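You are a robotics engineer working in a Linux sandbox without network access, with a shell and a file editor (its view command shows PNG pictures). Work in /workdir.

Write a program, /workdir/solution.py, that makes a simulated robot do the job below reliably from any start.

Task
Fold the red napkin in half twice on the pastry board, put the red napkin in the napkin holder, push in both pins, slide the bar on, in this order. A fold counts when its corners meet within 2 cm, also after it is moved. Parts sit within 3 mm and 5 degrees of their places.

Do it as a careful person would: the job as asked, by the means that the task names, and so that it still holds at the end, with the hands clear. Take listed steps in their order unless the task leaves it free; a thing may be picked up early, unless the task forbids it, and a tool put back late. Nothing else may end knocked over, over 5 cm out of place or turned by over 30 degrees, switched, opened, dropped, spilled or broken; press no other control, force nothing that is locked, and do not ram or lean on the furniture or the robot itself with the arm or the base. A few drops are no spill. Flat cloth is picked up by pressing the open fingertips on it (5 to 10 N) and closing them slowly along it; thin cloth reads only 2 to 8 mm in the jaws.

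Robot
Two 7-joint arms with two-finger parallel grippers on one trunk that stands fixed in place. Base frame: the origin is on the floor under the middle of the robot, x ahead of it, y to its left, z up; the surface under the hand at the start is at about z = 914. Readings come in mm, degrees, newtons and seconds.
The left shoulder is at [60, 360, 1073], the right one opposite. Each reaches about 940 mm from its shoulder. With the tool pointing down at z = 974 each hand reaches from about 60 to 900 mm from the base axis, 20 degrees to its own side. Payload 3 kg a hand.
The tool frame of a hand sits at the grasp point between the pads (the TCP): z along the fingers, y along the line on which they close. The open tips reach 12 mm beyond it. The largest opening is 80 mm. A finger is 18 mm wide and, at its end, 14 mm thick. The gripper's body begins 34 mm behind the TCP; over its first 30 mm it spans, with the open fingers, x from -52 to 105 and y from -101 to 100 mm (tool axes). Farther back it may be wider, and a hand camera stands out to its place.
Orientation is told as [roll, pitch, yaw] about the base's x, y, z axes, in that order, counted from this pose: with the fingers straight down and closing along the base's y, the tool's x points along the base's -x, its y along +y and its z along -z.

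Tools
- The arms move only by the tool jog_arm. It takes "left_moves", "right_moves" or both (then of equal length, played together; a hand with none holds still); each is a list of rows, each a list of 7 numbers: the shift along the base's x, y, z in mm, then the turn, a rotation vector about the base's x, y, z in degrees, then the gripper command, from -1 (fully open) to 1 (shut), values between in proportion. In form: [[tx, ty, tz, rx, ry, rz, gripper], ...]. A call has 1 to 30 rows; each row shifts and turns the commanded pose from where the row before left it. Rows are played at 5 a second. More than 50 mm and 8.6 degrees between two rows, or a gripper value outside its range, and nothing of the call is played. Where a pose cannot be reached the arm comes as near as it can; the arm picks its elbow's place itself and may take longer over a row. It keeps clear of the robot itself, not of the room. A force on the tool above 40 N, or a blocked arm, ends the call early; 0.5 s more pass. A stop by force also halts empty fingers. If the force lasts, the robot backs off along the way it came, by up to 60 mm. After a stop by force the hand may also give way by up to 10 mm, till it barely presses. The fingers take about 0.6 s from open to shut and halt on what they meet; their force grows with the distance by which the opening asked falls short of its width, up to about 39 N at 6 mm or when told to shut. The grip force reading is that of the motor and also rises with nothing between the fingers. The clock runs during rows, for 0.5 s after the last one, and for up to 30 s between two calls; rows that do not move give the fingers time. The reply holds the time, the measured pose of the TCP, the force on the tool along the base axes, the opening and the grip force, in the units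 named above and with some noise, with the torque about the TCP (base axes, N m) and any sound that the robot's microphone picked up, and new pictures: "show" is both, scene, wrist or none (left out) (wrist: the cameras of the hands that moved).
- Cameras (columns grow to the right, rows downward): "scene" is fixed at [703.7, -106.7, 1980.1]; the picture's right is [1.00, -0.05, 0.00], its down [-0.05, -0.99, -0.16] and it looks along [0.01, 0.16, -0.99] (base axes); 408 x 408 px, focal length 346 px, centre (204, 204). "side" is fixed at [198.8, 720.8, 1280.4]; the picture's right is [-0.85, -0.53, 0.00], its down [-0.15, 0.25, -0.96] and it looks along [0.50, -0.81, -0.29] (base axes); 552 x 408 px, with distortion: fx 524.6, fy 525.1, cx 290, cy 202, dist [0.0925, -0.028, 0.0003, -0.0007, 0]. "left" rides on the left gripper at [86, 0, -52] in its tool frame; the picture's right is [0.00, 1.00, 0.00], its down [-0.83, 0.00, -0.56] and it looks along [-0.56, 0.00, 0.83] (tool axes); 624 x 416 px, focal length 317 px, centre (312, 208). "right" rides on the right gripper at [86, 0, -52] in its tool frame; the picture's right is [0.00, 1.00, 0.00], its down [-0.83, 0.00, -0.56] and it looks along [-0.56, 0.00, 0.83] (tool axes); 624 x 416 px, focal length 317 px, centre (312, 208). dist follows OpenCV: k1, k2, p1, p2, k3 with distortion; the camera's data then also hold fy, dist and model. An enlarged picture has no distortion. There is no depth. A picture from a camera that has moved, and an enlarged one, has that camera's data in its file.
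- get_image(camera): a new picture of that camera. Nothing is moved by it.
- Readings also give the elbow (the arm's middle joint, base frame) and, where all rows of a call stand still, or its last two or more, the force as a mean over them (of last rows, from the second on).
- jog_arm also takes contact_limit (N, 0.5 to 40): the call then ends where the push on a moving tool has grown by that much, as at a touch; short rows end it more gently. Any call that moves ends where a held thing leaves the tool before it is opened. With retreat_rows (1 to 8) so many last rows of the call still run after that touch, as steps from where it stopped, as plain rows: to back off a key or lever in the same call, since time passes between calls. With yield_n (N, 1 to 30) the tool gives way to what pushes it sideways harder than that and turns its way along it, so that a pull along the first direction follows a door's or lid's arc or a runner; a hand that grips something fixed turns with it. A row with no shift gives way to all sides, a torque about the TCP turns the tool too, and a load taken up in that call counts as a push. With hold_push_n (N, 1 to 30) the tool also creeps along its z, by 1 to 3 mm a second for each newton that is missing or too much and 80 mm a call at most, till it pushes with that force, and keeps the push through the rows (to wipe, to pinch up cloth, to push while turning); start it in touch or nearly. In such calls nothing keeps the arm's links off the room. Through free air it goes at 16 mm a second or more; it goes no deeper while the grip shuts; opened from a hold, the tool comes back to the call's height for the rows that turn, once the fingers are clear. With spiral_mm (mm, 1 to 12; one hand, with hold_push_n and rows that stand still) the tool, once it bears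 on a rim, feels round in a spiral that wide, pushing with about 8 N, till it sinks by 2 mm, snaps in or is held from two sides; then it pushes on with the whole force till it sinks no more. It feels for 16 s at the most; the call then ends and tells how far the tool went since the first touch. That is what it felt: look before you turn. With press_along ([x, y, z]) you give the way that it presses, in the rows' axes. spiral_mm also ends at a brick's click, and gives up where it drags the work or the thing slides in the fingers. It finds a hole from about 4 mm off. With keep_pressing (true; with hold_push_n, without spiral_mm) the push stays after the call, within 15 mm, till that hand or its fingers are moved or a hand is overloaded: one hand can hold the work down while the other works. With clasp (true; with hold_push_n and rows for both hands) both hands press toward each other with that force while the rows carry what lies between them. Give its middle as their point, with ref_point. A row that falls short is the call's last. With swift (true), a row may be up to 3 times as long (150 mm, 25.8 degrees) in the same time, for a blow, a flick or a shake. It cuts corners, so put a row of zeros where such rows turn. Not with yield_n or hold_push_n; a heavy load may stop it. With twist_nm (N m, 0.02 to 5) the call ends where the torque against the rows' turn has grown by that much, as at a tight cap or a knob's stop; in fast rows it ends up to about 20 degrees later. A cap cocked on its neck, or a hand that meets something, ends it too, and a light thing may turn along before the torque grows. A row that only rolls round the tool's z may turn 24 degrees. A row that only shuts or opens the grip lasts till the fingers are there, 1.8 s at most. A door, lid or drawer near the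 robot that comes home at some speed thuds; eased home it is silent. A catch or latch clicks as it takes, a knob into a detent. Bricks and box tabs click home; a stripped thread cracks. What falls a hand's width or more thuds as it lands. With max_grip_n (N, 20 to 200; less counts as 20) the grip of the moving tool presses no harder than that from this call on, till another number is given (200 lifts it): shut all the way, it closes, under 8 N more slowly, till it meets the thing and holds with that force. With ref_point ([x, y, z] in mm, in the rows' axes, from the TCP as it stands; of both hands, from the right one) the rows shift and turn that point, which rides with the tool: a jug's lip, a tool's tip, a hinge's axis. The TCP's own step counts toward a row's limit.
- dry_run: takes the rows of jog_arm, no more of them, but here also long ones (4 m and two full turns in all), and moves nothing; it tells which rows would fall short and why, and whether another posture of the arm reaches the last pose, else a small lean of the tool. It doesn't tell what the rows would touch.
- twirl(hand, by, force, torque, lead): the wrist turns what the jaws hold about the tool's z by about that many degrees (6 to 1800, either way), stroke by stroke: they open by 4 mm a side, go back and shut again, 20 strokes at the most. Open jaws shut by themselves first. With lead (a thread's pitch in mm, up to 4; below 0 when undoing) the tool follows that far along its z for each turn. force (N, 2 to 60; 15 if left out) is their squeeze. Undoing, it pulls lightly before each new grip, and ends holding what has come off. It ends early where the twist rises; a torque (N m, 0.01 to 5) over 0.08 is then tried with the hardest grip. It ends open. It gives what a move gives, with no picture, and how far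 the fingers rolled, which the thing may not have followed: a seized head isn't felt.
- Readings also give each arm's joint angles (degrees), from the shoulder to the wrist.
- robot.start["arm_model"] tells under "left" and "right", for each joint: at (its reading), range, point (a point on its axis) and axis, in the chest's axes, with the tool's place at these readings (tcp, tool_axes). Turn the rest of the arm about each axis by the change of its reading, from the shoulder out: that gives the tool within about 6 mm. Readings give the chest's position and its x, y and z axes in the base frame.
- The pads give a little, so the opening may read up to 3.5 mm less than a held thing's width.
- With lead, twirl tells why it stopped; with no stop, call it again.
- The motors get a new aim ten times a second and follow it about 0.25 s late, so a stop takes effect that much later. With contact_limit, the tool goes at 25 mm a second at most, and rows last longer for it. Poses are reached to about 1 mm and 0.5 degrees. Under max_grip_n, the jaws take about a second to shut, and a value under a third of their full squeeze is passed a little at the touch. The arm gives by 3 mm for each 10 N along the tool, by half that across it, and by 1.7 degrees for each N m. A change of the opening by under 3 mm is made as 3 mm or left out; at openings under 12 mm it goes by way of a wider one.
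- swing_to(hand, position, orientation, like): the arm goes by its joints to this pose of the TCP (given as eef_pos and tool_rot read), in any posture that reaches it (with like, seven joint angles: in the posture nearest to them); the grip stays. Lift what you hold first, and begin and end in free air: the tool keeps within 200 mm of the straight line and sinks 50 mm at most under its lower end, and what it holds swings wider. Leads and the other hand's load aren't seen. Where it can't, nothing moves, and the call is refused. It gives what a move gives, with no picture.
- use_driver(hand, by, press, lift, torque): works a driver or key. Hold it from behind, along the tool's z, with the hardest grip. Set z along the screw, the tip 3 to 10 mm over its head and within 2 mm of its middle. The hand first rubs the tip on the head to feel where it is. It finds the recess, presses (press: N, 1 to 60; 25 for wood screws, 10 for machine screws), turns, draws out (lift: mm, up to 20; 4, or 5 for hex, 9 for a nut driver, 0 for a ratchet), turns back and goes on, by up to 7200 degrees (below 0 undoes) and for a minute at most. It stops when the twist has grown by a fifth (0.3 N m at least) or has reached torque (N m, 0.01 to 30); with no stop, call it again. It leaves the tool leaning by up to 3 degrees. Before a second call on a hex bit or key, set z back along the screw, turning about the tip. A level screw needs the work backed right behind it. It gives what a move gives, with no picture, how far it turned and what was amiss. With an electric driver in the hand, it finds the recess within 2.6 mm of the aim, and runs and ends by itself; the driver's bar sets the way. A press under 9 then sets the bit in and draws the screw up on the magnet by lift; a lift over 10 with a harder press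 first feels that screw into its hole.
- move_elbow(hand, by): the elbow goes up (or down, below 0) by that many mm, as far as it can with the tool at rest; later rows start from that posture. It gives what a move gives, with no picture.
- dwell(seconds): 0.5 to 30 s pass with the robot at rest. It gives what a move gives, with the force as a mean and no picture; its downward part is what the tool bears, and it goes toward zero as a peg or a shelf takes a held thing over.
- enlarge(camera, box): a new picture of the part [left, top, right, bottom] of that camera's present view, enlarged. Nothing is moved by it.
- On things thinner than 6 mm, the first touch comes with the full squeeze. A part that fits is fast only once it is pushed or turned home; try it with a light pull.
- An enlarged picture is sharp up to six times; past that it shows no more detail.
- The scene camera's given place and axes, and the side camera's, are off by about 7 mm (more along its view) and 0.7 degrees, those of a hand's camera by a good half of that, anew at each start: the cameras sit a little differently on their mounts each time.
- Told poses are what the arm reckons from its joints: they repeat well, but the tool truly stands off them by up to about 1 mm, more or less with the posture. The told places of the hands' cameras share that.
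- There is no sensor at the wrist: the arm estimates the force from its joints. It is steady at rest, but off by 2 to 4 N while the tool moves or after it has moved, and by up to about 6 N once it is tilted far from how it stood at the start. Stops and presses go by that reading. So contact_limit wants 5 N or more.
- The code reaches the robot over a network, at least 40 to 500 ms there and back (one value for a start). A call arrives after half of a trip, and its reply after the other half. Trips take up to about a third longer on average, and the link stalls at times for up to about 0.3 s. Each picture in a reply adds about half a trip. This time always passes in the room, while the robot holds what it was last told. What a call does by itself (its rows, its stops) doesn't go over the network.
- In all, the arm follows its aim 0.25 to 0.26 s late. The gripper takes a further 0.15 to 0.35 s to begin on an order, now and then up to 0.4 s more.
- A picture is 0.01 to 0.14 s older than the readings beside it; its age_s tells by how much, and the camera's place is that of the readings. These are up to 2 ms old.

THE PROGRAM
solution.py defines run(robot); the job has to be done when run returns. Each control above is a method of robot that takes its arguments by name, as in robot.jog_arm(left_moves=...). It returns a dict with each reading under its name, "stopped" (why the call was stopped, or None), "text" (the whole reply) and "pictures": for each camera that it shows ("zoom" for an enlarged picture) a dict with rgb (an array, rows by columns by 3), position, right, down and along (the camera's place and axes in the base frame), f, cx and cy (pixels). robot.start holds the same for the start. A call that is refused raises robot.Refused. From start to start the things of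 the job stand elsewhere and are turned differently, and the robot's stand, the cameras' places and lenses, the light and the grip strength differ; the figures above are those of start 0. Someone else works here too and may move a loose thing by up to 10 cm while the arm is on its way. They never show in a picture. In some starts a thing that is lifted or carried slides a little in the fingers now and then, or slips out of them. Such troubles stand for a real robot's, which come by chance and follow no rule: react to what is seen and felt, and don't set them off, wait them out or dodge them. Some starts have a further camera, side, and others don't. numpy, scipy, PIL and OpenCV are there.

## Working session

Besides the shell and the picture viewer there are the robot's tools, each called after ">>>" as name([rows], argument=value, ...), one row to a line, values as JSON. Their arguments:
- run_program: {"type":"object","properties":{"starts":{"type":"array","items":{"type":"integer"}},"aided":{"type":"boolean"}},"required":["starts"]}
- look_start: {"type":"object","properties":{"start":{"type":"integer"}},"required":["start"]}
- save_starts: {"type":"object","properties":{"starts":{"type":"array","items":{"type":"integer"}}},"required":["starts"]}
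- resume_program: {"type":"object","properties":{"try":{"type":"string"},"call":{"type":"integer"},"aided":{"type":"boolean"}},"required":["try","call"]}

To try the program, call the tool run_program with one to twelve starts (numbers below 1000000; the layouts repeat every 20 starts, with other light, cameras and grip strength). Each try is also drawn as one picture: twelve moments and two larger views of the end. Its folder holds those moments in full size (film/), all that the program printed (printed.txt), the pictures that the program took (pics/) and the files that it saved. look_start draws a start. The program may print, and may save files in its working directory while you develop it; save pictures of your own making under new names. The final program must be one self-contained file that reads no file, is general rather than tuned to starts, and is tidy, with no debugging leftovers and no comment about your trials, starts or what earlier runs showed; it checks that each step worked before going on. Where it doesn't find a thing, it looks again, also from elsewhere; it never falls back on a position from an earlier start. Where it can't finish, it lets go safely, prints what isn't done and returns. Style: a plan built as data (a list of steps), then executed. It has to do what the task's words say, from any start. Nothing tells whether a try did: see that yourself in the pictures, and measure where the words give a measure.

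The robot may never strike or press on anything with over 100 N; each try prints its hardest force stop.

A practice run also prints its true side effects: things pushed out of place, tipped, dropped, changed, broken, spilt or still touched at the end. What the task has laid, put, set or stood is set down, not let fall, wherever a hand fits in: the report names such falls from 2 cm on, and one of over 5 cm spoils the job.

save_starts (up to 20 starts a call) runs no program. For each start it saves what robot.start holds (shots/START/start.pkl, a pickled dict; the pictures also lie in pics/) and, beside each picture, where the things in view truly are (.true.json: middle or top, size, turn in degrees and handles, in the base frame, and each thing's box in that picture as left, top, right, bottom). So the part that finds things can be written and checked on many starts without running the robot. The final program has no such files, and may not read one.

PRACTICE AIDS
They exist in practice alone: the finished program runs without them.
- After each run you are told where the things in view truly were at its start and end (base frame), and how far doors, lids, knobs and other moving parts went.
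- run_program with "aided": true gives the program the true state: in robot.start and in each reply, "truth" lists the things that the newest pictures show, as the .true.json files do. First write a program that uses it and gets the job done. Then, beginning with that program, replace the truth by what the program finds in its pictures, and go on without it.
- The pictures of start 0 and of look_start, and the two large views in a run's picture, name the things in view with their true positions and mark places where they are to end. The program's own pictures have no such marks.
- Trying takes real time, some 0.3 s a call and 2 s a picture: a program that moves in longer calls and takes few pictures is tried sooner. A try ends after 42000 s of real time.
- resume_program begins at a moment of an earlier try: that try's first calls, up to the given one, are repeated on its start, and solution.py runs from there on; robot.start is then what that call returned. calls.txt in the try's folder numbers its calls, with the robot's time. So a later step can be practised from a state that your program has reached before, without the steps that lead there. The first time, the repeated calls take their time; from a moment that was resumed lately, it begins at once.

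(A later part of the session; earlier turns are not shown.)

```bash
cd /workdir && sed -n 95,130p src/3_vision.py; cat src/4_cloth.py
```

```text
    top = Map([view], worktop(COUNTER), 4)
    found = top.tones[top.seen]
    found = found[found[:, 2] > np.percentile(found[:, 2], 90) - 0.9]
    counts, red, yellow = np.histogram2d(found[:, 0], found[:, 1], np.arange(-0.8, 1.4, 0.02))
    i, j = np.unravel_index(cv2.GaussianBlur(counts, (0, 0), 1.5).argmax(), counts.shape)
    return np.median(found[np.linalg.norm(found[:, :2] - (red[i], yellow[j]), axis=1) < 0.12], 0)


def matching_pixels(a, b):
    """Pairs of pixels at which two views show the same speck on the counter."""
    half, search = 14, 16
    maps = [Map([view], worktop(COUNTER + 4)) for view in (a, b)]
    detail = [cv2.GaussianBlur(m.light - m.red, (0, 0), 1.2)
              - cv2.GaussianBlur(m.light - m.red, (0, 0), 7) for m in maps]
    both = cv2.erode((maps[0].seen & maps[1].seen).astype(np.uint8), np.ones((41, 41)))
    wide = half + search
    both = np.pad(both[wide:-wide, wide:-wide], wide)
    specks = cv2.goodFeaturesToTrack(detail[0], 250, 0.002, 14, mask=both, blockSize=9)
    pairs = []
    for x, y in [] if specks is None else specks[:, 0].astype(int):
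        score = cv2.matchTemplate(detail[1][y - wide:y + wide + 1, x - wide:x + wide + 1],
                                  detail[0][y - half:y + half + 1, x - half:x + half + 1],
                                  cv2.TM_CCOEFF_NORMED)
        j, i = np.unravel_index(score.argmax(), score.shape)
        if score[j, i] > 0.8 and 0 < i < 2 * search and 0 < j < 2 * search:
            fine = [(p - r) / (2 * (p - 2 * q + r) - 1e-9)
                    for p, q, r in (score[j, i - 1:i + 2], score[j - 1:j + 2, i])]
            spot = maps[0].points[y, x]
            pairs.append([a.pixel(spot), b.pixel(spot + at(vec(i, j) - search + fine, 0))])
    return np.reshape(pairs, (-1, 2, 2))


def triangulate(a, in_a, b, in_b):
    """Where two views' rays through pairs of pixels pass closest, and by how much they miss."""
    low, high = [(a.point(in_a, z) - b.point(in_b, z))[:, :2] for z in (COUNTER, COUNTER + 1)]
    rate = high - low
# ---------------------------------------------------------------- the job

class Job:
    """The robot, and what it has found out so far."""

    def __init__(self, robot):
        self.robot = robot
        self.arms = Arms(robot)
        self.mount = {h: np.zeros(6) for h in HANDS}
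        self.stone = {}
        self.board = self.holder = self.napkin = None
        self.views = []         # the pictures of the last survey
        self.outline = None     # the napkin's edge in them
        self.surveyed = None    # the arms' reply at that time
        self.attempt = 0        # how often the present step has been tried before
        self.last_seen = None   # where the part of the present step was last known to be

    def view(self, hand):
        picture = self.robot.get_image(camera=hand)["pictures"][hand]
        view = partial(View, picture, self.arms.pose(hand), self.arms.gap(hand), self.mount[hand])
        if hand not in self.stone:
            self.stone[hand] = stone_tone(view())
        return view(self.stone[hand])


def mirrored(hand, x, y, z, yaw, lean=0.0, azimuth=0.0):
    """A pose given for the left hand, as either hand takes it on its own side."""
    side = SIDE[hand]
    return vec(x, y * side, z), tool(yaw * side, lean, azimuth * side)


def aside(hand):
    return mirrored(hand, 600, 330, 1090, -90)


def reaching(hand, p, yaw, azimuth=None):
    """The most upright axes with that yaw in which a hand reaches a point."""
    azimuth = heading(p - SHOULDER[hand]) if azimuth is None else azimuth
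    return tool(yaw, least_lean(hand, (p, yaw, azimuth)), azimuth)


def calibrate(job):
    views = {h: [] for h in HANDS}
    for pose in [(560, 230, 1150, 0), (660, 190, 1030, -60, 20, 120), (700, 210, 1060, -70),
                 (660, 190, 1020, -150)]:
        job.arms.move({h: mirrored(h, *pose) for h in HANDS})
        for hand in HANDS:
            views[hand].append(job.view(hand))
    job.mount = {h: fit_mount(views[h]) for h in HANDS}


# ---------------------------------------------------------------- the napkin

CLOTH_TCP = BOARD_TOP + TIP
HANG = 142      # the height at which a napkin held by its crease hangs clear of the board
# Legs (lean of the hand at the end, [(distance back, height), ...]) by which it is laid down.
FIRST_LAY = [(12, [(0, HANG)]), (4, [(4, 132), (66, 116)]), (12, [(118, 72), (175, 8)])]
SECOND_LAY = [(0, [(0, HANG), (3, 131), (60, 118), (105, 114)]), (12, [(150, 68), (205, 8)])]


def look_at_board(job):
    for x, y, z in [(700, 130, 1130), (740, 170, 1230), (640, 230, 1230)]:
        job.arms.opening.update(dict.fromkeys(HANDS, 80))
        job.arms.move({h: mirrored(h, x, y, z, -90) for h in HANDS})
        views = [job.view(h) for h in HANDS]
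        with suppress(Failed):
            job.board = find_board(views)
            return views
    raise Failed("the pastry board is not in view")


def survey(job):
    """The napkin as it lies on the board; it is looked at anew once the arms have moved."""
    if job.surveyed is not job.arms.reply:
        job.views = look_at_board(job)
        job.outline = napkin_outline(job.views, job.board)
        job.napkin = napkin_rect(job.outline, job.board.yaw)
        job.surveyed = job.arms.reply
    return job.napkin


def measures(job, length, width):
    """Whether the napkin's outline has these shares of its full size."""
    napkin = survey(job)
    return all(-27 < size - share * NAPKIN < 15
               for size, share in ((napkin.length, length), (napkin.width, width)))


def check_unmoved(job, view):
    """A last look from close by, before the fingers go down on the napkin."""
    area = job.napkin._replace(length=job.napkin.length + 80, width=job.napkin.width + 80)
    if agreement(job.views, view, area) < 0.45:
        raise Failed("the napkin has been moved")


def survey_error(job, hand):
    """How far along the napkin the checks under a hand lie from where the survey put them."""
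    view = job.view(hand)
    check_unmoved(job, view)
    under = Rect(at(job.arms.pos(hand), BOARD_TOP + 1), job.napkin.yaw, 120, 100)
    shifts = np.outer(np.arange(-5, 5.5, 0.5), under.u)
    return max(shifts, key=partial(agreement, job.views, view, under))


def check_held(job, hands):
    for hand in hands:
        if not job.arms.holds(hand):
            raise Failed(f"the {hand} hand holds nothing")


def pinch(job, hands):
    """Press the open fingertips on the cloth and shut them along it."""
    arms = job.arms
    arms.jaws(hands, 40)
    arms.press(dict.fromkeys(hands, 7.5), BOARD_TOP + 1)
    arms.jaws(hands, 0, rows=2)


def gather(job, hand):
    """Draw both layers up into a ridge, low enough to stand upright, and grip it by its sides."""
    arms = job.arms
    touch = arms.press({hand: 9}, BOARD_TOP + 1)[hand]
    arms.play({hand: [arms.aim[hand]] * 10}, open_to=44)
    arms.move({hand: (at(arms.aim[hand][0], touch + 6), None)}, step=6)
    arms.play({hand: [arms.aim[hand]] * 8}, open_to=14)
    arms.jaws([hand], 0)


def hang_and_lay(job, way, grips, legs):
    """Lift a ridge till both halves hang, then lay them down as one, going back along a way.

    grips gives for each hand its place across the way and its axes.
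    """
    arms = job.arms
    for lean, leg in legs:
        check_held(job, grips)
        arms.move({h: (*[way.point(-back, across, up) for back, up in leg],
                       turn(-lean * way.w) @ axes) for h, (across, axes) in grips.items()}, step=12)
    check_held(job, grips)
    arms.jaws(grips, 50)
    arms.shift(dict.fromkeys(grips, 50 * Z - 12 * way.u), step=15)


def on_middle_line(job, across):
    """A point halfway along the open napkin. An end that hangs off the board is no guide."""
    napkin, guesses = job.napkin, []
    margins = {end: job.board.margin(napkin.point(end * NAPKIN / 2, across)) for end in (-1, 1)}
    along, beside = ((job.outline - napkin.point(0, across)) @ np.c_[napkin.u, napkin.w]).T
    for end, margin in margins.items():
        middles = along[(np.abs(beside) < 40) & (end * along > 120)] - end * NAPKIN / 2
        if middles.size and margin >= min(0, max(margins.values())):
            guesses.append(np.median(middles))
    if not guesses:
        raise Failed("the napkin's edge is not in view")
    return napkin.point(np.mean(guesses), across)


def fold_once(job):
    """Both hands lift the open napkin by the line across its middle."""
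    if not measures(job, 1, 1):
        raise Failed("the napkin does not lie open")
    arms, board, napkin, inset = job.arms, job.board, job.napkin, 45
    arms.move({h: (on_middle_line(job, (napkin.width / 2 - inset) * SIDE[h]) + 55 * Z,
                   tool(napkin.yaw - 90 * SIDE[h])) for h in HANDS})
    arms.shift({h: survey_error(job, h) for h in HANDS})
    pinch(job, HANDS)
    arms.shift(dict.fromkeys(HANDS, 20 * Z), step=10)
    way = Rect(at(board.point(np.clip(805 - board.centre[0], 5, 60), 8), CLOTH_TCP), board.yaw)
    grips = {h: ((NAPKIN / 2 - inset - 1) * SIDE[h], tool(way.yaw - 90 * SIDE[h])) for h in HANDS}
    hang_and_lay(job, way, grips, FIRST_LAY)


def fold_again(job):
    """The right hand lifts the strip by its middle and lays the new crease toward the holder."""
    if not measures(job, 0.5, 1):
        raise Failed("the napkin does not lie folded in half")
    arms, board, napkin = job.arms, job.board, job.napkin
    end = at(board.point(-70, -135), CLOTH_TCP)
    ways = [Rect(end + 205 * toward(yaw), yaw) for yaw in board.yaw + np.arange(90, 115)]
    way = next((w for w in ways if in_reach(RIGHT, w.point(0, 0, HANG), DOWN)), ways[-1])
    axes = reaching(RIGHT, napkin.point(10, 0, 135), napkin.yaw, napkin.yaw)
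    arms.move({RIGHT: (napkin.point(10, 0, 45), axes), LEFT: aside(LEFT)})
    check_unmoved(job, job.view(RIGHT))
    gather(job, RIGHT)
    arms.shift({RIGHT: 110 * Z}, step=12)
    axes = reaching(RIGHT, way.point(0, 0, HANG), way.yaw - 90)
    hang_and_lay(job, way, {RIGHT: (0, axes)}, SECOND_LAY)


def grip_crease(job):
    """One finger holds the layers down while the other turns the crease up against it."""
    arms, napkin = job.arms, job.napkin
    opening, flap = 32 + 4 * job.attempt, 18 + 4 * job.attempt
    pinned = napkin.point(0, flap - napkin.width / 2)
    arms.opening[RIGHT] = opening
    arms.move({RIGHT: (at(pinned - opening / 2 * napkin.w, CLOTH_TCP + 60),
                       tool(napkin.yaw, 3, napkin.yaw + 90))})
    check_unmoved(job, job.view(RIGHT))
    touch = arms.press({RIGHT: 5}, BOARD_TOP + 3)[RIGHT]
    arms.attempt({RIGHT: (at(pinned - 7 * napkin.w, arms.aim[RIGHT][0][2]), None)}, 2, open_to=14)
    arms.attempt({RIGHT: (at(pinned - 6 * napkin.w, touch - 1), None)})
    arms.jaws([RIGHT], 0)
    check_held(job, [RIGHT])


def slide_napkin(job, hand, centre, by, surface, end_yaw):
    """Press on the napkin's middle with open fingers, then shift and turn it as one piece."""
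    arms = job.arms
    lean = least_lean(hand, (centre + 50 * Z, end_yaw, end_yaw))
    arms.opening[hand] = 80
    arms.move({hand: (at(job.napkin.centre, surface + 60), tool(end_yaw - by, lean)),
               OTHER[hand]: aside(OTHER[hand])})
    arms.press({hand: 8}, surface)
    goal = at(centre, arms.aim[hand][0][2])
    for yaw in (end_yaw - 0.45 * by, end_yaw):
        arms.move({hand: (goal, tool(yaw, lean))}, step=10, turn_step=6.5)
    arms.shift({hand: 50 * Z})


def look_for_holder(job):
    """Find the holder with the right hand's camera. Gives the view that showed it."""
    middle = job.holder.centre if job.holder else vec(690, -325, 0)
    for x, y, z in [(0, -45, 1095), (0, -120, 1190), (-40, 20, 1190)]:
        job.arms.opening[RIGHT] = 80
        job.arms.move({RIGHT: (at(middle + vec(x, y, 0), z), tool(90)), LEFT: aside(LEFT)})
        view = job.view(RIGHT)
        with suppress(Failed):
            job.holder = find_holder([view])
            return view
    raise Failed("the napkin holder is not in view")


def carry_napkin(job):
    """Draw the square into the holder by its crease, low, so that it stays flat."""
    arms, napkin, holder = job.arms, job.napkin, job.holder
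    grip_crease(job)
    arms.move({RIGHT: (at(arms.aim[RIGHT][0] - 25 * napkin.w, CLOTH_TCP + 40), None)}, step=12)
    check_held(job, [RIGHT])
    end = holder.point(0, 10 - napkin.width / 2)
    way = [(110, CLOTH_TCP + 40), (30, CLOTH_TCP + 25), (0, HOLDER_FLOOR + TIP + 7)]
    arms.move({RIGHT: (*[at(end + y * holder.w, z) for y, z in way], tool(holder.yaw))}, step=16)
    check_held(job, [RIGHT])
    arms.jaws([RIGHT], 30)
    arms.shift({RIGHT: 50 * Z}, step=20)
    job.napkin = napkin._replace(centre=holder.centre)


def centred_in_holder(job):
    view = look_for_holder(job)
    holder = job.holder
    napkin = job.napkin = find_checks([view], holder.point(0, 0, 8), holder.yaw)
    return norm((napkin.centre - holder.centre)[:2]) < 18 and abs(napkin.yaw - holder.yaw) < 8


def centre_napkin(job):
    by = job.holder.yaw - job.napkin.yaw
    slide_napkin(job, RIGHT, job.holder.centre, by, HOLDER_FLOOR + 4, 90)
```

```bash
cd /workdir && cat src/5_parts.py src/6_plan.py build.py
```

```text
# ---------------------------------------------------------------- the pins and the bar

CARRY = COUNTER + 34    # the height at which a part's underside clears what lies on the counter
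OVER_PINS = HOLDER_TOP + PIN_SHOWING[HOLDER_TOP] + 10
PIN_HOLD = 45           # from a pin's foot to the TCP
PIN_SAG = 22            # how far a pin can slide down and still be held
BAR_HOLD = 15           # from the bar's underside to the TCP
BAR_MEAN = (BAR_WIDTH + BAR_HEIGHT) / 2     # a bar that reads narrower lies on its side
SEARCH_SPOTS = [(700, 350), (620, 450), (790, 430), (600, 290), (790, 250), (690, 530),
                (680, 120), (680, -80), (660, -260), (660, -420), (830, 60), (830, -200)]


def relay(job):
    """A spot on the board that both hands reach."""
    return job.board.point(70 - BOARD_SIZE / 2)


def socket(job, end):
    return at(job.holder.point(end * PIN_SPACING / 2), HOLDER_TOP)


def ground(job, p):
    """About how high a thing lies at a point."""
    if job.holder.margin(p) > -20:
        return (HOLDER_FLOOR + HOLDER_TOP) / 2
    return BOARD_TOP if job.board.margin(p) > 0 else COUNTER


def search(job, height, finder):
    """Hold the nearer hand over one spot after another till finder(job, hand) gives something."""
    spots = SEARCH_SPOTS
    if job.last_seen is not None:
        look_at_board(job)
        spots = [job.last_seen, *sorted(spots, key=lambda spot: norm(spot - job.last_seen[:2]))]
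    for z, spot in itertools.product((height, height - 35), spots):
        hand, p = LEFT if spot[1] > 0 else RIGHT, at(spot, z)
        job.arms.opening[hand] = 80
        with suppress(Failed):
            job.arms.move({hand: (p, reaching(hand, p + 40 * X, -90 * SIDE[hand])),
                           OTHER[hand]: aside(OTHER[hand])})
            return hand, finder(job, hand)
    raise Lost("the part is nowhere to be seen")


def nearest(points, p, within, name):
    best = min(points, key=lambda q: norm((q - p)[:2]), default=None)
    if best is None or norm((best - p)[:2]) > within:
        raise Failed(f"{name} is not where it should be")
    return best


def exact_socket(view, guess):
    return nearest(find_rings([view], Rect(guess, 0, 40, 40), 0.2), guess, 8, "the socket")


def lower(job, hand, z, limit=7, step=2):
    """Go down toward a height till something is met. Gives the height that is reached."""
    arms = job.arms
    arms.attempt({hand: (at(arms.aim[hand][0], z), None)}, step, contact_limit=limit)
    return arms.pos(hand)[2]


def check_width(job, hand, width):
    if abs(job.arms.gap(hand) - width) > 3.5:
        raise Failed(f"the part is not in the {hand} hand")


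def take(job, hand, width, z):
    """Shut the fingers on a part and lift it."""
    job.arms.jaws([hand], 0)
    check_width(job, hand, width)
    job.arms.move({hand: (at(job.arms.aim[hand][0], z), None)}, step=12)


def let_go(job, hand, rise):
    job.arms.jaws([hand], max(32, job.arms.gap(hand) + 10))
    job.arms.shift({hand: rise * Z}, step=20)


def set_on_board(job, hand, yaw=-90):
    """Set the held part down at the relay spot, by feel."""
    arms, spot, width = job.arms, relay(job), job.arms.gap(hand)
    arms.move({hand: (at(spot, arms.aim[hand][0][2]), tool(job.board.yaw + yaw * SIDE[hand]))}, 30)
    check_width(job, hand, width)
    lower(job, hand, COUNTER + TIP - 4, limit=8)
    job.last_seen = spot
    let_go(job, hand, 45)


def grip_pin(job, hand, foot):
    """Home in on an upright pin, take it by its top and lift it clear."""
    arms, top = job.arms, foot[2] + PIN_SHOWING[foot[2]]
    arms.opening[hand] = 32
    for _ in range(4):
        arms.move({hand: (at(foot, top + 32), tool(-90 * SIDE[hand]))})
        guess, foot = foot, nearest(upright_pins(job.view(hand), foot[2]), foot, 150, "the pin")
        if norm(foot - guess) < 8:
            break
    arms.move({hand: (at(foot, top + 17), None)}, step=20)
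    arms.settle([hand])
    z = top - PIN_LENGTH + PIN_HOLD
    if lower(job, hand, z, limit=10, step=3) > z + 4:
        raise Failed("the fingers do not get round the pin")
    take(job, hand, 2 * PIN_RADIUS, BLOCK_TOP + PIN_SAG + PIN_HOLD)


def look_for_pin(job, hand):
    """A pin that is not yet in the holder. Seen from above, an upright one has no length.

    It takes two views, since in a single one a lying pin can pass for an upright one.
    """
    views = []
    for by in (-35, 70):
        job.arms.shift({hand: by * X})
        views.append(job.view(hand))
    feet = [p for ground in (BOARD_TOP, BLOCK_TOP)
            for p, q in itertools.product(*[upright_pins(view, ground) for view in views])
            if norm(p - q) < 7 and (job.board.margin(p) > 0) == (ground == BOARD_TOP)
            and min(norm(p - socket(job, end)) for end in (-1, 1)) > 20]
    if feet:
        return Rect(min(feet, key=lambda p: norm(p - relay(job))), 0)
    return lying_pin(*views)


def reach_down(job, hand, spot, axes, opening):
    """Bring the open fingertips down beside a lying pin. Tells whether they got low enough."""
    arms, drop = job.arms, tip_drop(axes, opening)
    arms.opening[hand] = opening
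    arms.move({hand: (spot + 75 * Z, axes)})
    arms.move({hand: (spot + (drop + 26) * Z, None)}, step=20)
    arms.settle([hand])
    tips = lower(job, hand, spot[2] + drop - 12) - drop
    arms.move({hand: (arms.pos(hand) + 0.7 * Z, None)})
    return tips < spot[2] + 2


def bring_lying_pin(job, hand, pin):
    """Take a lying pin to the board, by its sides or its ends, as things beside it allow."""
    grips = [(pin.point(along), 0, 2 * PIN_RADIUS) for along in (0, 18, -18)]
    grips += [(pin.point(0, beside), -90, PIN_LENGTH) for beside in (0, 7, -7)]
    for spot, by, width in grips:
        yaw = wrap(pin.yaw + by + 90, 180) - 90 * SIDE[hand]
        if reach_down(job, hand, spot, reaching(hand, spot, yaw), width + 12):
            take(job, hand, width, CARRY + TIP)
            return set_on_board(job, hand, by)
    raise Failed("the fingers do not get down to the pin")


def stand_up_pin(job, hand, pin):
    """Take a lying pin by one end and swing the hand till the pin stands near the board's edge."""
    arms, side, lean = job.arms, SIDE[hand], 12
    yaw = wrap(pin.yaw + 110 * side, 180) - 110 * side
    if not reach_down(job, hand, pin.centre - 22 * toward(yaw), tool(yaw, lean), 28):
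        raise Failed("the fingers do not get down to the pin")
    take(job, hand, 2 * PIN_RADIUS, BOARD_TOP + 30)
    spot = job.board.point(25 - BOARD_SIZE / 2, 40 * side)
    arms.move({hand: (spot + 30 * Z, tool(180, lean))})
    arms.move({hand: (spot + 58 * Z, tool(180, lean - 45))})
    arms.move({hand: (spot + 62 * Z, tool(180, lean - 90))})
    arms.settle([hand])
    lower(job, hand, BOARD_TOP + 38, limit=6, step=1)
    arms.jaws([hand], 32)
    job.last_seen = spot
    arms.move({hand: (spot + vec(-25, 0, 56), spot + vec(-25, 0, 120), None)}, step=15)
    arms.move({hand: (spot + 130 * Z, tool(180))})
    arms.move({hand: (spot + 130 * Z, tool(-90 * side))})


def fetch_pin(job):
    """Stand a pin on the board, out of the block or from wherever it has fallen."""
    for _ in range(5):
        hand, pin = search(job, 1080, look_for_pin)
        job.last_seen = pin.centre
        handy = job.board.margin(pin.centre) > 25 and norm(pin.centre - relay(job)) < 65
        if not pin.length:
            if not handy:
                grip_pin(job, hand, pin.centre)
                set_on_board(job, hand)
            return
        (stand_up_pin if handy else bring_lying_pin)(job, hand, pin)
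    raise Failed("the pin does not stay upright")


def insert_pin(job, end):
    """The right hand takes the pin from the board and feeds it into a socket."""
    arms, rim, goal = job.arms, HOLDER_TOP + PIN_HOLD, socket(job, end)
    arms.move({LEFT: aside(LEFT), RIGHT: (at(relay(job) - 100 * Y, 1040), tool(90))})
    grip_pin(job, RIGHT, at(job.last_seen, BOARD_TOP))
    for _ in range(3):
        arms.move({RIGHT: (at(goal, rim + 28), None)}, step=30)
        view, guess = job.view(RIGHT), goal
        rings = find_rings([view], Rect(guess, 0, 240, 240), 1.0)
        goal = exact_socket(view, nearest(rings, guess, 112, "the socket"))
        if norm(goal - guess) < 8:
            break
    arms.move({RIGHT: (at(goal, rim + PIN_SAG), None)}, step=15)
    arms.settle([RIGHT])
    check_width(job, RIGHT, 2 * PIN_RADIUS)
    if lower(job, RIGHT, rim - SOCKET_DEPTH + 2) > rim - 5:
        arms.feel_in(RIGHT)
    if arms.pos(RIGHT)[2] > rim - 1.2:
        raise Failed("the pin does not enter its socket")
    let_go(job, RIGHT, 45)


def pin_stands(job, end):
    """Whether a pin stands in the near (-1) or the far socket."""
    view = look_for_holder(job)
    return fit_pin(view, socket(job, end))[1] > 0.45


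def push_pin_home(job, end):
    """Press on the pin's head with shut fingers; their height tells whether it is home."""
    arms, head = job.arms, socket(job, end) + PIN_SHOWING[HOLDER_TOP] * Z
    arms.opening[RIGHT] = 0
    arms.move({RIGHT: (head + (TIP + 20) * Z, tool(90))})
    proud = lower(job, RIGHT, head[2] + TIP - 12, limit=26, step=3) - TIP - head[2]
    arms.shift({RIGHT: 40 * Z})
    if not -5 < proud < 2:
        raise Failed(f"the pin's head is {proud:.0f} mm from its place")


def reach_round_bar(job, hand, spot, yaw):
    """Lower the open fingers round the bar. Tells whether they got down; if not, they go up."""
    arms, z = job.arms, spot[2] + BAR_HOLD
    arms.opening[hand] = 32
    arms.move({hand: (spot + 60 * Z, tool(yaw))})
    arms.move({hand: (spot + 38 * Z, None)})
    arms.settle([hand])
    if lower(job, hand, z, limit=10, step=3) < z + 5:
        return True
    arms.move({hand: (spot + 90 * Z, None)})
    return False


def look_for_bar(job, hand):
    """The bar, if it is in view, as a second look from close by shows it."""
    bar = find_bar(job.view(hand), partial(ground, job))
    for _ in range(3):
        across = wrap(bar.yaw + 90 + 45 * SIDE[hand], 180) - 45 * SIDE[hand]
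        p = bar.centre - 30 * toward(across) + 125 * Z
        job.arms.move({hand: (p, reaching(hand, p, across))})
        guess, bar = bar, find_bar(job.view(hand), partial(ground, job), bar.centre)
        if norm(bar.centre - guess.centre) < 15:
            return bar
    raise Failed("the bar is not where it seemed to be")


def tip_bar_over(job, hand):
    """Tilt a bar that lies on its side at the relay spot, then nudge it over in a loose grip."""
    arms, board = job.arms, job.board
    edge = relay(job) - BAR_HEIGHT / 2 * board.u
    hold = BAR_HEIGHT / 2 * board.u + (BAR_WIDTH + 3) * Z
    arms.move({hand: (edge + hold, None)}, step=12)
    arms.jaws([hand], 0)
    check_width(job, hand, BAR_HEIGHT)
    tilts = [turn(-angle * board.w) for angle in (14, 28)]
    arms.move({hand: (*[edge + tilt @ hold for tilt in tilts], tilts[-1] @ arms.aim[hand][1])})
    arms.opening[hand] = BAR_HEIGHT
    arms.attempt({hand: (arms.aim[hand][0] - 24 * board.u, None)}, step=2, open_to=28)
    arms.shift({hand: 30 * Z - 25 * board.u}, step=6)


def pick_up_bar(job):
    """Take the bar as near its middle as the things beside it allow. Gives hand and place."""
    for place in (0, 0, 25, -25, 45, -45):
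        hand, bar = search(job, 1120, look_for_bar)
        job.last_seen = bar.centre
        yaw = wrap(bar.yaw + 60 * SIDE[hand], 180) - 60 * SIDE[hand]
        if reach_round_bar(job, hand, bar.point(place), yaw):
            by_the_pins = job.holder.margin(bar.centre) > -60
            take(job, hand, BAR_MEAN, BAR_HOLD + (OVER_PINS if by_the_pins else CARRY))
            return hand, place
    raise Failed("the fingers do not get round the bar")


def fetch_bar(job):
    """Lay the bar across the board, with its middle at the relay spot and its holes upright."""
    for _ in range(4):
        hand, place = pick_up_bar(job)
        flat = job.arms.gap(hand) > BAR_MEAN
        set_on_board(job, hand)
        if not flat:
            tip_bar_over(job, hand)
        elif place == 0:
            return
    raise Failed("the bar stays on its side")


def grip_bar(job):
    """The right hand takes the bar by its very middle, while the left one watches its end."""
    arms, spot = job.arms, relay(job)
    arms.opening.update({LEFT: 80, RIGHT: 32})
    arms.move({LEFT: (spot + vec(0, 215, 150), tool(-90)),
               RIGHT: (at(spot - 120 * Y, 1040), tool(50))})
    arms.move({RIGHT: (spot + vec(-35, 0, BAR_HEIGHT + 68), tool(0))})
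    before = job.view(LEFT)
    bar = bar_on_board(job.view(RIGHT), spot)
    if (not reach_round_bar(job, RIGHT, bar.centre, wrap(bar.yaw - 90, 180) + 90)
            or same_end(before, job.view(LEFT), bar) < 0.6):
        raise Failed("the bar has been moved")
    take(job, RIGHT, BAR_WIDTH, BAR_HOLD + CARRY)


def slide_bar_on(job):
    """Lower the bar over both pins, with a small circling as it meets their heads.

    Bar and pins are each seen a quarter turn before the hand's pose at them, so that what is
    left of the camera's error cancels. The pins' known spacing gives the scale.
    """
    arms, home, above = job.arms, HOLDER_TOP + BAR_HOLD, OVER_PINS + BAR_HOLD
    way = [(190, arms.aim[RIGHT][0][2]), (140, above), (-40, above)]
    arms.move({RIGHT: (*[at(job.holder.point(0, y), z) for y, z in way],
                       tool(job.holder.yaw + 90))}, step=30)
    view = job.view(RIGHT)
    job.holder = find_holder([view])
    near, far = [exact_socket(view, socket(job, end)) for end in (-1, 1)]
    middle = view.eye + ((near + far) / 2 - view.eye) * PIN_SPACING / norm(far - near)
    arms.move({RIGHT: (at(middle, above - 2), tool(heading(far - near) + 180))})
    arms.settle([RIGHT])
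    check_width(job, RIGHT, BAR_WIDTH)
    heads = home + PIN_SHOWING[HOLDER_TOP]
    circling = [at(middle + 2.5 * toward(45 * k), heads - 1 - k / 3) for k in range(16)]
    arms.move({RIGHT: (at(middle, heads - 1), *circling, at(middle, heads - 6), None)}, step=4)
    if lower(job, RIGHT, home - 4, limit=9) > home + 4:
        arms.feel_in(RIGHT)
    if arms.pos(RIGHT)[2] > home + 8:
        raise Failed("the bar does not slide down the pins")
    let_go(job, RIGHT, 60)


def bar_is_on(job):
    job.arms.opening[RIGHT] = 80
    job.arms.move({RIGHT: (at(job.holder.point(0, -30), 1095), tool(90)), LEFT: aside(LEFT)})
    view = job.view(RIGHT)
    face = Rect(at(job.holder.centre, HOLDER_TOP + BAR_HEIGHT), job.holder.yaw, BAR_LENGTH,
                BAR_WIDTH)
    return bar_likeness(view, face) > 2


def stand_clear(job):
    job.arms.opening.update(dict.fromkeys(HANDS, 80))
    job.arms.move({h: aside(h) for h in HANDS})


# ---------------------------------------------------------------- the plan

class Step(NamedTuple):
    """Actions to run in turn, and again if one fails or the goal is not seen to be reached."""
    name: str
    actions: list
    goal: Optional[Callable] = None
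    tries: int = 3


PLAN = [
    Step("calibrate the hand cameras", [calibrate]),
    Step("fold the napkin in half", [fold_once], partial(measures, length=0.5, width=1)),
    Step("fold the napkin in half again", [fold_again], partial(measures, length=0.5, width=0.5)),
    Step("put the napkin in the holder", [survey, look_for_holder, carry_napkin]),
    Step("centre the napkin in the holder", [centre_napkin], centred_in_holder),
    Step("put in the far pin", [fetch_pin, partial(insert_pin, end=1)],
         partial(pin_stands, end=1), tries=12),
    Step("push the far pin home", [look_for_holder, partial(push_pin_home, end=1)]),
    Step("put in the near pin", [fetch_pin, partial(insert_pin, end=-1)],
         partial(pin_stands, end=-1), tries=12),
    Step("push the near pin home", [look_for_holder, partial(push_pin_home, end=-1)]),
    Step("slide the bar on", [fetch_bar, grip_bar, slide_bar_on], bar_is_on, tries=12),
    Step("take the hands away", [stand_clear]),
]


def back_off(job):
    """Set down whatever is held, let go and raise the hands."""
    arms = job.arms
    for hand in HANDS:
        if arms.opening[hand] == 0:
            job.last_seen = arms.pos(hand)
        if arms.holds(hand) and arms.gap(hand) > 6.5:
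            with suppress(Failed):
                arms.move({hand: (at(arms.pos(hand), OVER_PINS + 65), None)}, step=10)
                set_on_board(job, hand)
            job.last_seen = arms.pos(hand)
        if arms.holds(hand):
            lower(job, hand, COUNTER + TIP, step=4)
        arms.jaws([hand], min(80, arms.gap(hand) + 30))
        arms.attempt({hand: (at(arms.pos(hand), max(arms.pos(hand)[2], 1040)), None)})


def carry_out(job, step):
    """Tells whether the step's goal was reached."""
    job.last_seen = None
    for job.attempt in range(step.tries + 1):
        try:
            if step.goal and step.goal(job):
                return True
            if job.attempt < step.tries:
                for action in step.actions:
                    action(job)
                if not step.goal:
                    return True
        except (Failed, job.robot.Refused) as trouble:
            print(f"{step.name}: {trouble}")
            back_off(job)
            if isinstance(trouble, Lost):
                break
    return False


def run(robot):
    job = Job(robot)
    for number, step in enumerate(PLAN):
        if not carry_out(job, step):
            print("Not done:", "; ".join(left.name for left in PLAN[number:]))
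            return
    print("Done.")
"""build.py final | dev [first last [statefile]]"""
import sys,glob
src=''.join(open(f).read() for f in sorted(glob.glob('/workdir/src/[0-9]_*.py')))
a=sys.argv[1:]
if a[0]=='dev':
    st=[open(f,'rb').read() for f in a[3:]]
    src+=f"\n\nFIRST,LAST,STATE={a[1] if len(a)>1 else 0},{a[2] if len(a)>2 else 99},{st!r}\n"+open('/workdir/dev/vary.py').read()+open('/workdir/dev/spy.py').read()
compile(src,'solution.py','exec'); open('/workdir/solution.py','w').write(src); print(len(src.splitlines()),'lines')
```

```bash
cd /workdir && cp -r src src_v11 && cat dev/ed.py && cat dev/res.py && grep -n -i -B12 -A14 "force" runs/074_start217/log.txt | head -120
```

```text
def sub(p,a,b):
    s=open(p).read(); assert s.count(a)==1,(p,a,s.count(a)); open(p,'w').write(s.replace(a,b))
def cut(p,a,b,new):
    s=open(p).read(); i=s.index(a); j=s.index(b,i+1); open(p,'w').write(s[:i]+new+s[j:])
H,A,V,C,P,L,S=['/workdir/'+x for x in ('src/1_head.py','src/2_arms.py','src/3_vision.py','src/4_cloth.py','src/5_parts.py','src/6_plan.py','dev/spy.py')]
import re,glob,sys
for d in sorted(glob.glob(sys.argv[1])):
    o=[]
    for l in open(d+'/log.txt'):
        w=l.split()
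        if l.startswith('VARY'): o.append(' '.join(w[1:]))
        elif l.startswith('FAIL'): o.append('FAIL '+l.split('(')[1][1:22])
        elif l.startswith('RES') and (len(sys.argv)<3 or w[1] in sys.argv[2:]):
            n=''.join(x[0] for x in w[1].split('_'))
            o.append(f"{n} {w[3]} {w[5]}" if w[2]=='03' else f"{n} [{w[3]}] {w[4]} {w[5]} {w[7]}")
    print(d[5:].replace('_start','/'),' | '.join(o))
146-    = upright_pins [[610.2, 383.1, 934.0], [654.6, 403.2, 934.0]]
147-  #86 t=123.2/2 | l 609.5,384.2,1007.1 r0,0,-90 F0.5,0.8,-0.4 g32.0  
148-    view v087_fetch_pin_l
149-    = upright_pins [[653.0, 404.6, 934.0], [608.5, 384.1, 934.0]]
150-  #88 t=124.5/1 | l 609,385.7,992.2 r0,0,-90 F0.6,-0.5,0.3 g32.0  
151-  #89 t=126.2/1 | l 607.3,384.2,991.5 r0,0,-90 F0.6,-0.3,0.3 g32.0  
152-  #90 t=127.1/1 | l 608.8,384.7,990.2 r-0,-0,-90 F0.7,-0.1,-0.9 g32.0  
153-  #91 t=128.0/1 | l 608.3,383.8,991.3 r0,0,-90 F0.5,1.3,-0.3 g32.0  
154-  #92 t=130.8/2 | l 608.2,383.9,963.4 r0,0,-90 F-1.1,1.7,-0.2 g32.0 {'contact_limit': 10} 
155-  #93 t=132.3/1 | l 608.4,383.8,963.5 r-0,0,-90 F-1,1.5,-0.3 g8.0  
156-  #94 t=133.8/2 | l 608.4,383.8,1001.4 r-0,0,-90 F-0.2,-0.4,-0.9 g8.0  
157-  #95 t=137.2/4 | l 636,17.3,1001.1 r-0,0,-92 F0.5,0.6,-1.3 g8.0  
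158:  #96 t=141.7/5 | l 636.7,17.2,971.5 r-0,0,-92 F-0.3,1.4,-1.5 g8.0 {'contact_limit': 8} stopped in row 19 (left hand): the force on the tool changed by as much as was asked; the commanded pose now lies on the row's line, as far along as the tool got
159:   >> stopped in row 19 (left hand): the force on the tool changed by as much as was asked; the commanded pose now lies on the row's line, as far along as the tool got
160-  #97 t=143.0/1 | l 636.7,17.2,971.5 r-0,0,-92 F-0.3,1.5,-1.7 g32.0  
161-  #98 t=144.3/1 | l 636,17.3,1016.2 r-0,0,-92 F1.4,-0.7,-0.5 g32.0  
162-ACT insert_pin
163-  #99 t=147.6/2 | l 599.5,329.1,1089.9 r-0,0,-90 F-0.7,1,-1.4 g32.0 | r 636.8,-83.1,1040.7 r-0,0,90 F-1.8,1.2,0.8 g80.0  
164-  #100 t=150.2/2 | r 637,17.9,1013.9 r0,0,90 F0.2,-1.1,0.2 g32.3  
165-      T brass pin 636,15,954 y-68.0 t0; 654,402,946 y-66.0 t0; 
166-    view v101_insert_pin_r
167-    = upright_pins [[636.5, 16.8, 926.0]]
168-  #102 t=151.5/1 | r 636.6,17.1,999.7 r0,0,90 F-1,0.1,1 g32.3  
169-  #103 t=154.3/2 | r 636.8,17,970.9 r0,0,90 F-1.2,2.1,2.2 g32.3 {'contact_limit': 10} 
170-  #104 t=155.8/1 | r 636.8,16.9,970.7 r0,0,90 F-1.1,2.3,2.2 g7.7  
171-  #105 t=157.2/1 | r 636.7,16.9,1000.6 r0,0,90 F-0.6,0.9,-0.2 g7.7  
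172-  #106 t=160.4/3 | r 806.2,-296.8,1013 r0,0,90 F1.1,1.5,1.2 g7.7  
173-      T brass pin 806,-299,996 y-72.0 t0; 654,402,946 y-66.0 t0; 
--
239-  #144 t=212.9/1 | l 649.2,298.4,1081.2 r-0,-0,-90 F-0.9,-1.3,-1.1 g79.4 | r 599,-329.5,1089.8 r0,-0,90 F0.3,2.1,-0.1 g80.0  
240-  #145 t=213.9/1 | l 614.9,299.1,1080.5 r0,-0,-90 F-0.7,-0.6,-2.4 g79.4  
241-    view v146_fetch_pin_l
242-  #147 t=215.5/1 | l 684.6,298.9,1080.4 r-0,-0,-90 F-1.3,1,-1.4 g79.4  
243-    view v148_fetch_pin_l
244-    = upright_pins []
245-    = upright_pins []
246-    = upright_pins []
247-    = upright_pins []
248-    = lying_pin [606,356.8 yaw 21.7 56x8]
249-  #149 t=218.6/2 | l 606,358,992.3 r0,-0,-158 F0.5,-0.1,-0.7 g19.8  
250-  #150 t=219.8/1 | l 606.2,357.3,954.7 r0,-0,-158 F-0.3,-0.7,0.1 g19.8  
251:  #151 t=222.2/2 | l 606.5,357.4,946.3 r-0,-0,-158 F0,0.7,-1.1 g19.8 {'contact_limit': 7} stopped in row 8 (left hand): the force on the tool changed by as much as was asked; the commanded pose now lies on the row's line, as far along as the tool got
252:   >> stopped in row 8 (left hand): the force on the tool changed by as much as was asked; the commanded pose now lies on the row's line, as far along as the tool got
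253-  #152 t=223.1/1 | l 606.5,357.5,946.3 r0,-0,-158 F-0.1,0.6,-1.1 g19.8  
254-  #153 t=225.0/1 | l 622.7,362.9,990.6 r-0,0,-158 F1.8,-0.7,0.5 g19.8  
255-  #154 t=226.1/1 | l 621.7,362.8,952.7 r-0,0,-158 F1.7,1.2,-1 g19.8  
256-  #155 t=227.0/1 | l 623.5,364,954 r0,0,-158 F-0.2,0,-1.4 g19.8  
257-  #156 t=228.0/1 | l 623.1,363,954.9 r0,0,-158 F1.4,0.5,-1.5 g19.8  
258-  #157 t=228.9/1 | l 622.2,363,954 r-0,0,-158 F0.3,0.3,-0.6 g19.8  
259:  #158 t=231.1/2 | l 622.1,362.8,946.2 r-0,0,-158 F0.2,0.3,0.2 g19.8 {'contact_limit': 7} stopped in row 7 (left hand): the force on the tool changed by as much as was asked; the commanded pose now lies on the row's line, as far along as the tool got
260:   >> stopped in row 7 (left hand): the force on the tool changed by as much as was asked; the commanded pose now lies on the row's line, as far along as the tool got
261-  #159 t=232.0/1 | l 622.1,362.9,946.2 r-0,0,-158 F0.5,0.3,-0.1 g19.8  
262-  #160 t=233.2/1 | l 589.8,351,990.7 r0,-0,-159 F-0.3,0.5,-1 g19.8  
263-  #161 t=234.3/1 | l 589.8,350.6,953.9 r0,-0,-159 F-0.8,-0.3,-0.6 g19.8  
264-  #162 t=235.2/1 | l 589.4,350.2,953.8 r0,-0,-158 F0.3,0.8,-0.3 g19.8  
265:  #163 t=237.4/2 | l 589.1,350.1,946.2 r-0,0,-158 F-0.6,0.6,-1 g19.8 {'contact_limit': 7} stopped in row 7 (left hand): the force on the tool changed by as much as was asked; the commanded pose now lies on the row's line, as far along as the tool got
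266:   >> stopped in row 7 (left hand): the force on the tool changed by as much as was asked; the commanded pose now lies on the row's line, as far along as the tool got
267-  #164 t=238.4/1 | l 589.1,350.1,946.2 r-0,0,-158 F-0.8,0.5,-0.7 g19.8  
268-  #165 t=241.3/3 | l 605.2,357.1,991.5 r0,0,-68 F-0.9,1,-0.8 g67.5  
269-  #166 t=242.4/2 | l 605.8,357.2,953.3 r0,0,-68 F0.9,-0.4,0.3 g67.5  
270:  #167 t=244.5/2 | l 605.6,357.4,946.3 r0,0,-68 F-1.1,0.7,0.8 g67.5 {'contact_limit': 7} stopped in row 7 (left hand): the force on the tool changed by as much as was asked; the commanded pose now lies on the row's line, as far along as the tool got
271:   >> stopped in row 7 (left hand): the force on the tool changed by as much as was asked; the commanded pose now lies on the row's line, as far along as the tool got
272-  #168 t=245.4/1 | l 605.6,357.4,946.3 r0,0,-68 F-1.9,0.5,2.6 g67.5  
273-  #169 t=246.6/1 | l 603.4,363.1,990.7 r0,0,-68 F0,0.6,-0.5 g67.5  
274-  #170 t=247.7/1 | l 603.6,362.5,953.9 r0,0,-68 F-0.2,-1,0.4 g67.5  
275-  #171 t=248.7/1 | l 603.4,362.5,953.9 r0,0,-68 F-0.4,-0.5,0.2 g67.5  
276-  #172 t=249.6/1 | l 602.7,364,953.8 r0,0,-68 F0,-1.9,-0.5 g67.5  
277-  #173 t=250.5/1 | l 604.2,363.6,954.3 r0,0,-69 F0.4,-0.7,-0.5 g67.5  
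278:  #174 t=252.8/2 | l 604,363.7,946.2 r0,0,-69 F-2.2,0.6,0.6 g67.5 {'contact_limit': 7} stopped in row 8 (left hand): the force on the tool changed by as much as was asked; the commanded pose now lies on the row's line, as far along as the tool got
279:   >> stopped in row 8 (left hand): the force on the tool changed by as much as was asked; the commanded pose now lies on the row's line, as far along as the tool got
280-  #175 t=253.7/1 | l 604,363.7,946.3 r0,0,-69 F-2.4,0.3,0.1 g67.5  
281-  #176 t=254.8/1 | l 608.6,349.2,990.6 r-0,-0,-68 F-1.1,-0.7,-1.7 g67.5  
282-  #177 t=256.0/1 | l 608.7,349.9,953.1 r-0,-0,-68 F0.8,-0.5,0.3 g67.5  
283-  #178 t=256.9/1 | l 608.2,351,954.7 r0,0,-68 F0,0.1,-1 g67.5  
284-  #179 t=257.8/1 | l 608.3,349.6,954.6 r0,0,-69 F-0.1,0.8,-0.6 g67.5  
285-  #180 t=258.8/1 | l 609,350.6,953.2 r0,0,-68 F0.7,0.5,-0.6 g67.5  
286:  #181 t=263.0/4 | l 609.4,350.4,926.4 r0,0,-68 F-0.4,0.2,-0.3 g67.5 {'contact_limit': 7} stopped in row 17 (left hand): the force on the tool changed by as much as was asked; the commanded pose now lies on the row's line, as far along as the tool got
287:   >> stopped in row 17 (left hand): the force on the tool changed by as much as was asked; the commanded pose now lies on the row's line, as far along as the tool got
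288-  #182 t=263.9/1 | l 609.4,350.4,926.4 r0,0,-68 F-0.3,0,-0.3 g67.5  
289-  #183 t=265.8/2 | l 608.8,350.8,927.4 r0,0,-68 F0.8,0,1.4 g54.7  
290-  #184 t=267.1/2 | l 608.5,350.7,959.5 r0,0,-68 F-1.6,0.7,-1.6 g54.7  
291-  #185 t=270.2/4 | l 635,18.1,959.5 r0,0,-91 F0.4,0.3,-1.9 g54.7  
292:  #186 t=273.8/5 | l 636,18,939.4 r0,0,-91 F0,-0.3,0.2 g54.7 {'contact_limit': 8} stopped in row 14 (left hand): the force on the tool changed by as much as was asked; the commanded pose now lies on the row's line, as far along as the tool got
293:   >> stopped in row 14 (left hand): the force on the tool changed by as much as was asked; the commanded pose now lies on the row's line, as far along as the tool got
294-  #187 t=275.1/2 | l 636,18,939.4 r0,0,-91 F0.1,-0.3,-0.2 g64.6  
295-  #188 t=276.5/1 | l 635.5,18.1,984.7 r0,0,-91 F0.5,-1,-1.9 g64.6  
296-  #189 t=278.4/2 | l 699.8,130.6,1130.4 r-0,-0,-90 F0.8,1.8,-0.2 g79.7 | r 699.6,-129.5,1129.4 r0,-0,90 F-1.3,-1.7,-0.4 g80.0  
297-      T brass pin 806,-300,950 y-75.0 t0; 636,25,930 y90.0 t90; 
298-      T pin block 630,393,924 y24.0 t0; 
299-    view v190_fetch_pin_l
300-    view v191_fetch_pin_r
301-    = find_board [741.1,15 yaw -1.4 350x350]
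302-  #192 t=281.3/2 | l 635.1,18.2,1080.3 r0,0,-90 F1,1.7,-1.4 g79.7 | r 598.2,-329.4,1089.2 r0,-0,90 F-1.5,2.4,0.6 g80.0  
303-  #193 t=282.4/1 | l 599.8,17.6,1079.9 r0,-0,-90 F-0.4,0.2,0.3 g79.7  
304-    view v194_fetch_pin_l
305-  #195 t=284.0/1 | l 670,17.5,1079.8 r-0,-0,-90 F0.5,-0.3,-0.4 g79.7  
306-    view v196_fetch_pin_l
307-    = upright_pins []
308-    = upright_pins []
309-    = upright_pins []
310-    = upright_pins []
311-    = lying_pin [635.6,26.5 yaw 0.0 56x8]
312-  #197 t=287.6/3 | l 657.1,27.4,1006.1 r0,-12,180 F-1.6,0.7,-0.4 g28.5  
313-  #198 t=288.7/1 | l 656.6,27,970.7 r0,-12,180 F-0.3,1.4,0.1 g28.5  
314-  #199 t=289.6/1 | l 658,26.8,969.4 r0,-12,180 F-0.9,1.4,-0.3 g28.5  
315:  #200 t=294.0/4 | l 658.4,26.7,939.9 r0,-12,180 F0.5,0.8,2 g28.5 {'contact_limit': 7} stopped in row 18 (left hand): the force on the tool changed by as much as was asked; the commanded pose now lies on the row's line, as far along as the tool got
316:   >> stopped in row 18 (left hand): the force on the tool changed by as much as was asked; the commanded pose now lies on the row's line, as far along as the tool got
317-  #201 t=294.9/1 | l 658.4,26.7,939.9 r0,-12,180 F0.5,0.6,1.7 g28.5  
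318-  #202 t=296.3/2 | l 658.6,26.8,941 r0,-12,180 F0.7,0.2,1.3 g6.4  
319-  #203 t=297.4/2 | l 658.2,26.4,956.3 r0,-12,180 F-0.2,-0.7,-0.6 g6.4  
320-  #204 t=298.6/2 | l 591.6,58.8,955.6 r0,-12,180 F1.1,0.4,-1.7 g6.4  
321-  #205 t=300.5/3 | l 591.6,58.8,984.3 r0,33,-180 F0.6,1,-1.5 g6.4  
322-  #206 t=302.5/3 | l 591.6,58.4,988.6 r0,78,-180 F-1.6,0.2,-2 g6.4  
323:  #207 t=306.4/5 | l 591.9,58.6,976.5 r0,78,-180 F0.1,0.3,-0.3 g6.4 {'contact_limit': 6} stopped in row 16 (left hand): the force on the tool changed by as much as was asked; the commanded pose now lies on the row's line, as far along as the tool got
324:   >> stopped in row 16 (left hand): the force on the tool changed by as much as was asked; the commanded pose now lies on the row's line, as far along as the tool got
325-  #208 t=307.5/1 | l 591.9,58.6,976.5 r0,78,-180 F0.1,0.2,-0.5 g32.6  
326-  #209 t=309.6/2 | l 566.9,59,1046.2 r-0,78,180 F-1.6,-0.1,-0.4 g32.6  
327-  #210 t=312.4/2 | l 591.3,58.5,1055.8 r0,-0,-180 F-0.3,-0.7,1.4 g32.6  
328-  #211 t=315.3/2 | l 592,58.3,1056.2 r-0,-0,-90 F-0.1,0,0.6 g32.6  
329-  #212 t=317.2/1 | l 700.3,129.8,1130 r-0,-0,-90 F-0.5,-0.9,0 g80.0 | r 699.1,-129.1,1130.3 r0,-0,90 F-3.8,1,1.8 g80.0  
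```

```bash
cd /workdir && grep -n "FAIL" runs/074_start217/log.txt; n=$(grep -n "FAIL" runs/074_start217/log.txt | grep -i -E "force|40" | head -1 | cut -d: -f1); echo $n; sed -n "$((n-16)),$((n+10))p" runs/074_start217/log.txt | cut -c1-210
```

```text
223:FAIL fetch_pin Failed('stopped in row 4 (left hand): the held thing left the tool; the commanded pose is now the measured one') 
355:FAIL insert_pin Failed('stopped in row 10 (right hand): the held thing left the tool; the commanded pose is now the measured one') 
387:FAIL fetch_pin Failed('stopped in row 1 (right hand): the force on the tool passed its limit at 40 N (the readings are from after the stop); the commanded pose is now the measured one') 
447:FAIL fetch_pin Failed('stopped in row 2 (left hand): the held thing left the tool; the commanded pose is now the measured one') 
556:FAIL fetch_bar Failed('stopped in row 12 (left hand): the held thing left the tool; the commanded pose is now the measured one') 
573:    ? find_bar FAILED the bar is not in view
626:FAIL slide_bar_on Failed('the bar does not slide down the pins') 
652:    ? find_bar FAILED the bar is not in view
678:    ? find_bar FAILED the bar is not in view
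679:    ? bar_on_board FAILED the bar is not in view
680:FAIL grip_bar Failed('the bar is not in view') 
387
  #238 t=351.6/2 | l 599.7,330.5,1089.3 r-0,-0,-90 F-0.1,-1.4,-1.1 g80.0 | r 582.2,-191.6,1080 r-0,0,90 F-0.9,-1.4,2.8 g79.7  
  #239 t=352.7/1 | r 547.6,-191.5,1080.1 r-0,0,90 F0.9,-0.9,2.6 g79.7  
    view v240_fetch_pin_r
  #241 t=354.2/1 | r 616.9,-191.7,1080.5 r0,0,90 F-1.5,1,0.4 g79.7  
    view v242_fetch_pin_r
    = upright_pins []
    = upright_pins [[604.4, -191.5, 926.0]]
    = upright_pins []
    = upright_pins []
    = lying_pin [601.5,-166.5 yaw 83.0 56x8]
  #243 t=356.2/1 | r 601.6,-166.6,1006 r0,0,83 F-0.8,-0.3,-0.2 g20.5  
  #244 t=357.4/1 | r 601.7,-166.6,969.2 r0,0,83 F-1.1,1.9,1.5 g20.5  
  #245 t=362.2/5 | r 601.9,-166.4,938.5 r0,0,83 F-0.3,-0.1,1.8 g20.5 {'contact_limit': 7} stopped in row 20 (right hand): the force on the tool changed by as much as was asked; the commanded pose now lies on th
   >> stopped in row 20 (right hand): the force on the tool changed by as much as was asked; the commanded pose now lies on the row's line, as far along as the tool got
  #246 t=362.9/1 | r 601.6,-166.5,938.2 r0,0,83 F-0.7,0.3,2 g20.5  stopped in row 1 (right hand): the force on the tool passed its limit at 40 N (the readings are from after the stop); the commanded pose is now
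   >> stopped in row 1 (right hand): the force on the tool passed its limit at 40 N (the readings are from after the stop); the commanded pose is now the measured one
FAIL fetch_pin Failed('stopped in row 1 (right hand): the force on the tool passed its limit at 40 N (the readings are from after the stop); the commanded pose is now the measured one') 
  #247 t=363.9/1 | l 600.2,330.2,1090.2 r-0,0,-90 F-0.5,1,-0.2 g80.0  
  #248 t=364.8/1 | l 600.1,330.2,1090.2 r-0,0,-90 F-0.5,0.9,-0.2 g80.0  
  #249 t=366.1/1 | r 601.8,-166.4,938.6 r0,0,83 F-0.8,0.3,2 g50.6  
  #250 t=367.4/1 | r 601.8,-166.6,1039.9 r0,0,83 F0.1,0.3,1.3 g50.6  
ACT pin_stands
  #251 t=369.4/2 | l 600.1,330.5,1090.2 r-0,0,-90 F0.5,1,0.2 g80.0 | r 689.2,-344.2,1096.4 r-0,0,90 F-3.4,-0.6,0.5 g79.7  
    view v252_pin_stands_r
    = find_holder [689,-298.5 yaw 0.2 210x210]
GOAL pin_stands False [684.9,-297.4 yaw 0.7 133x127]
ACT fetch_pin
```

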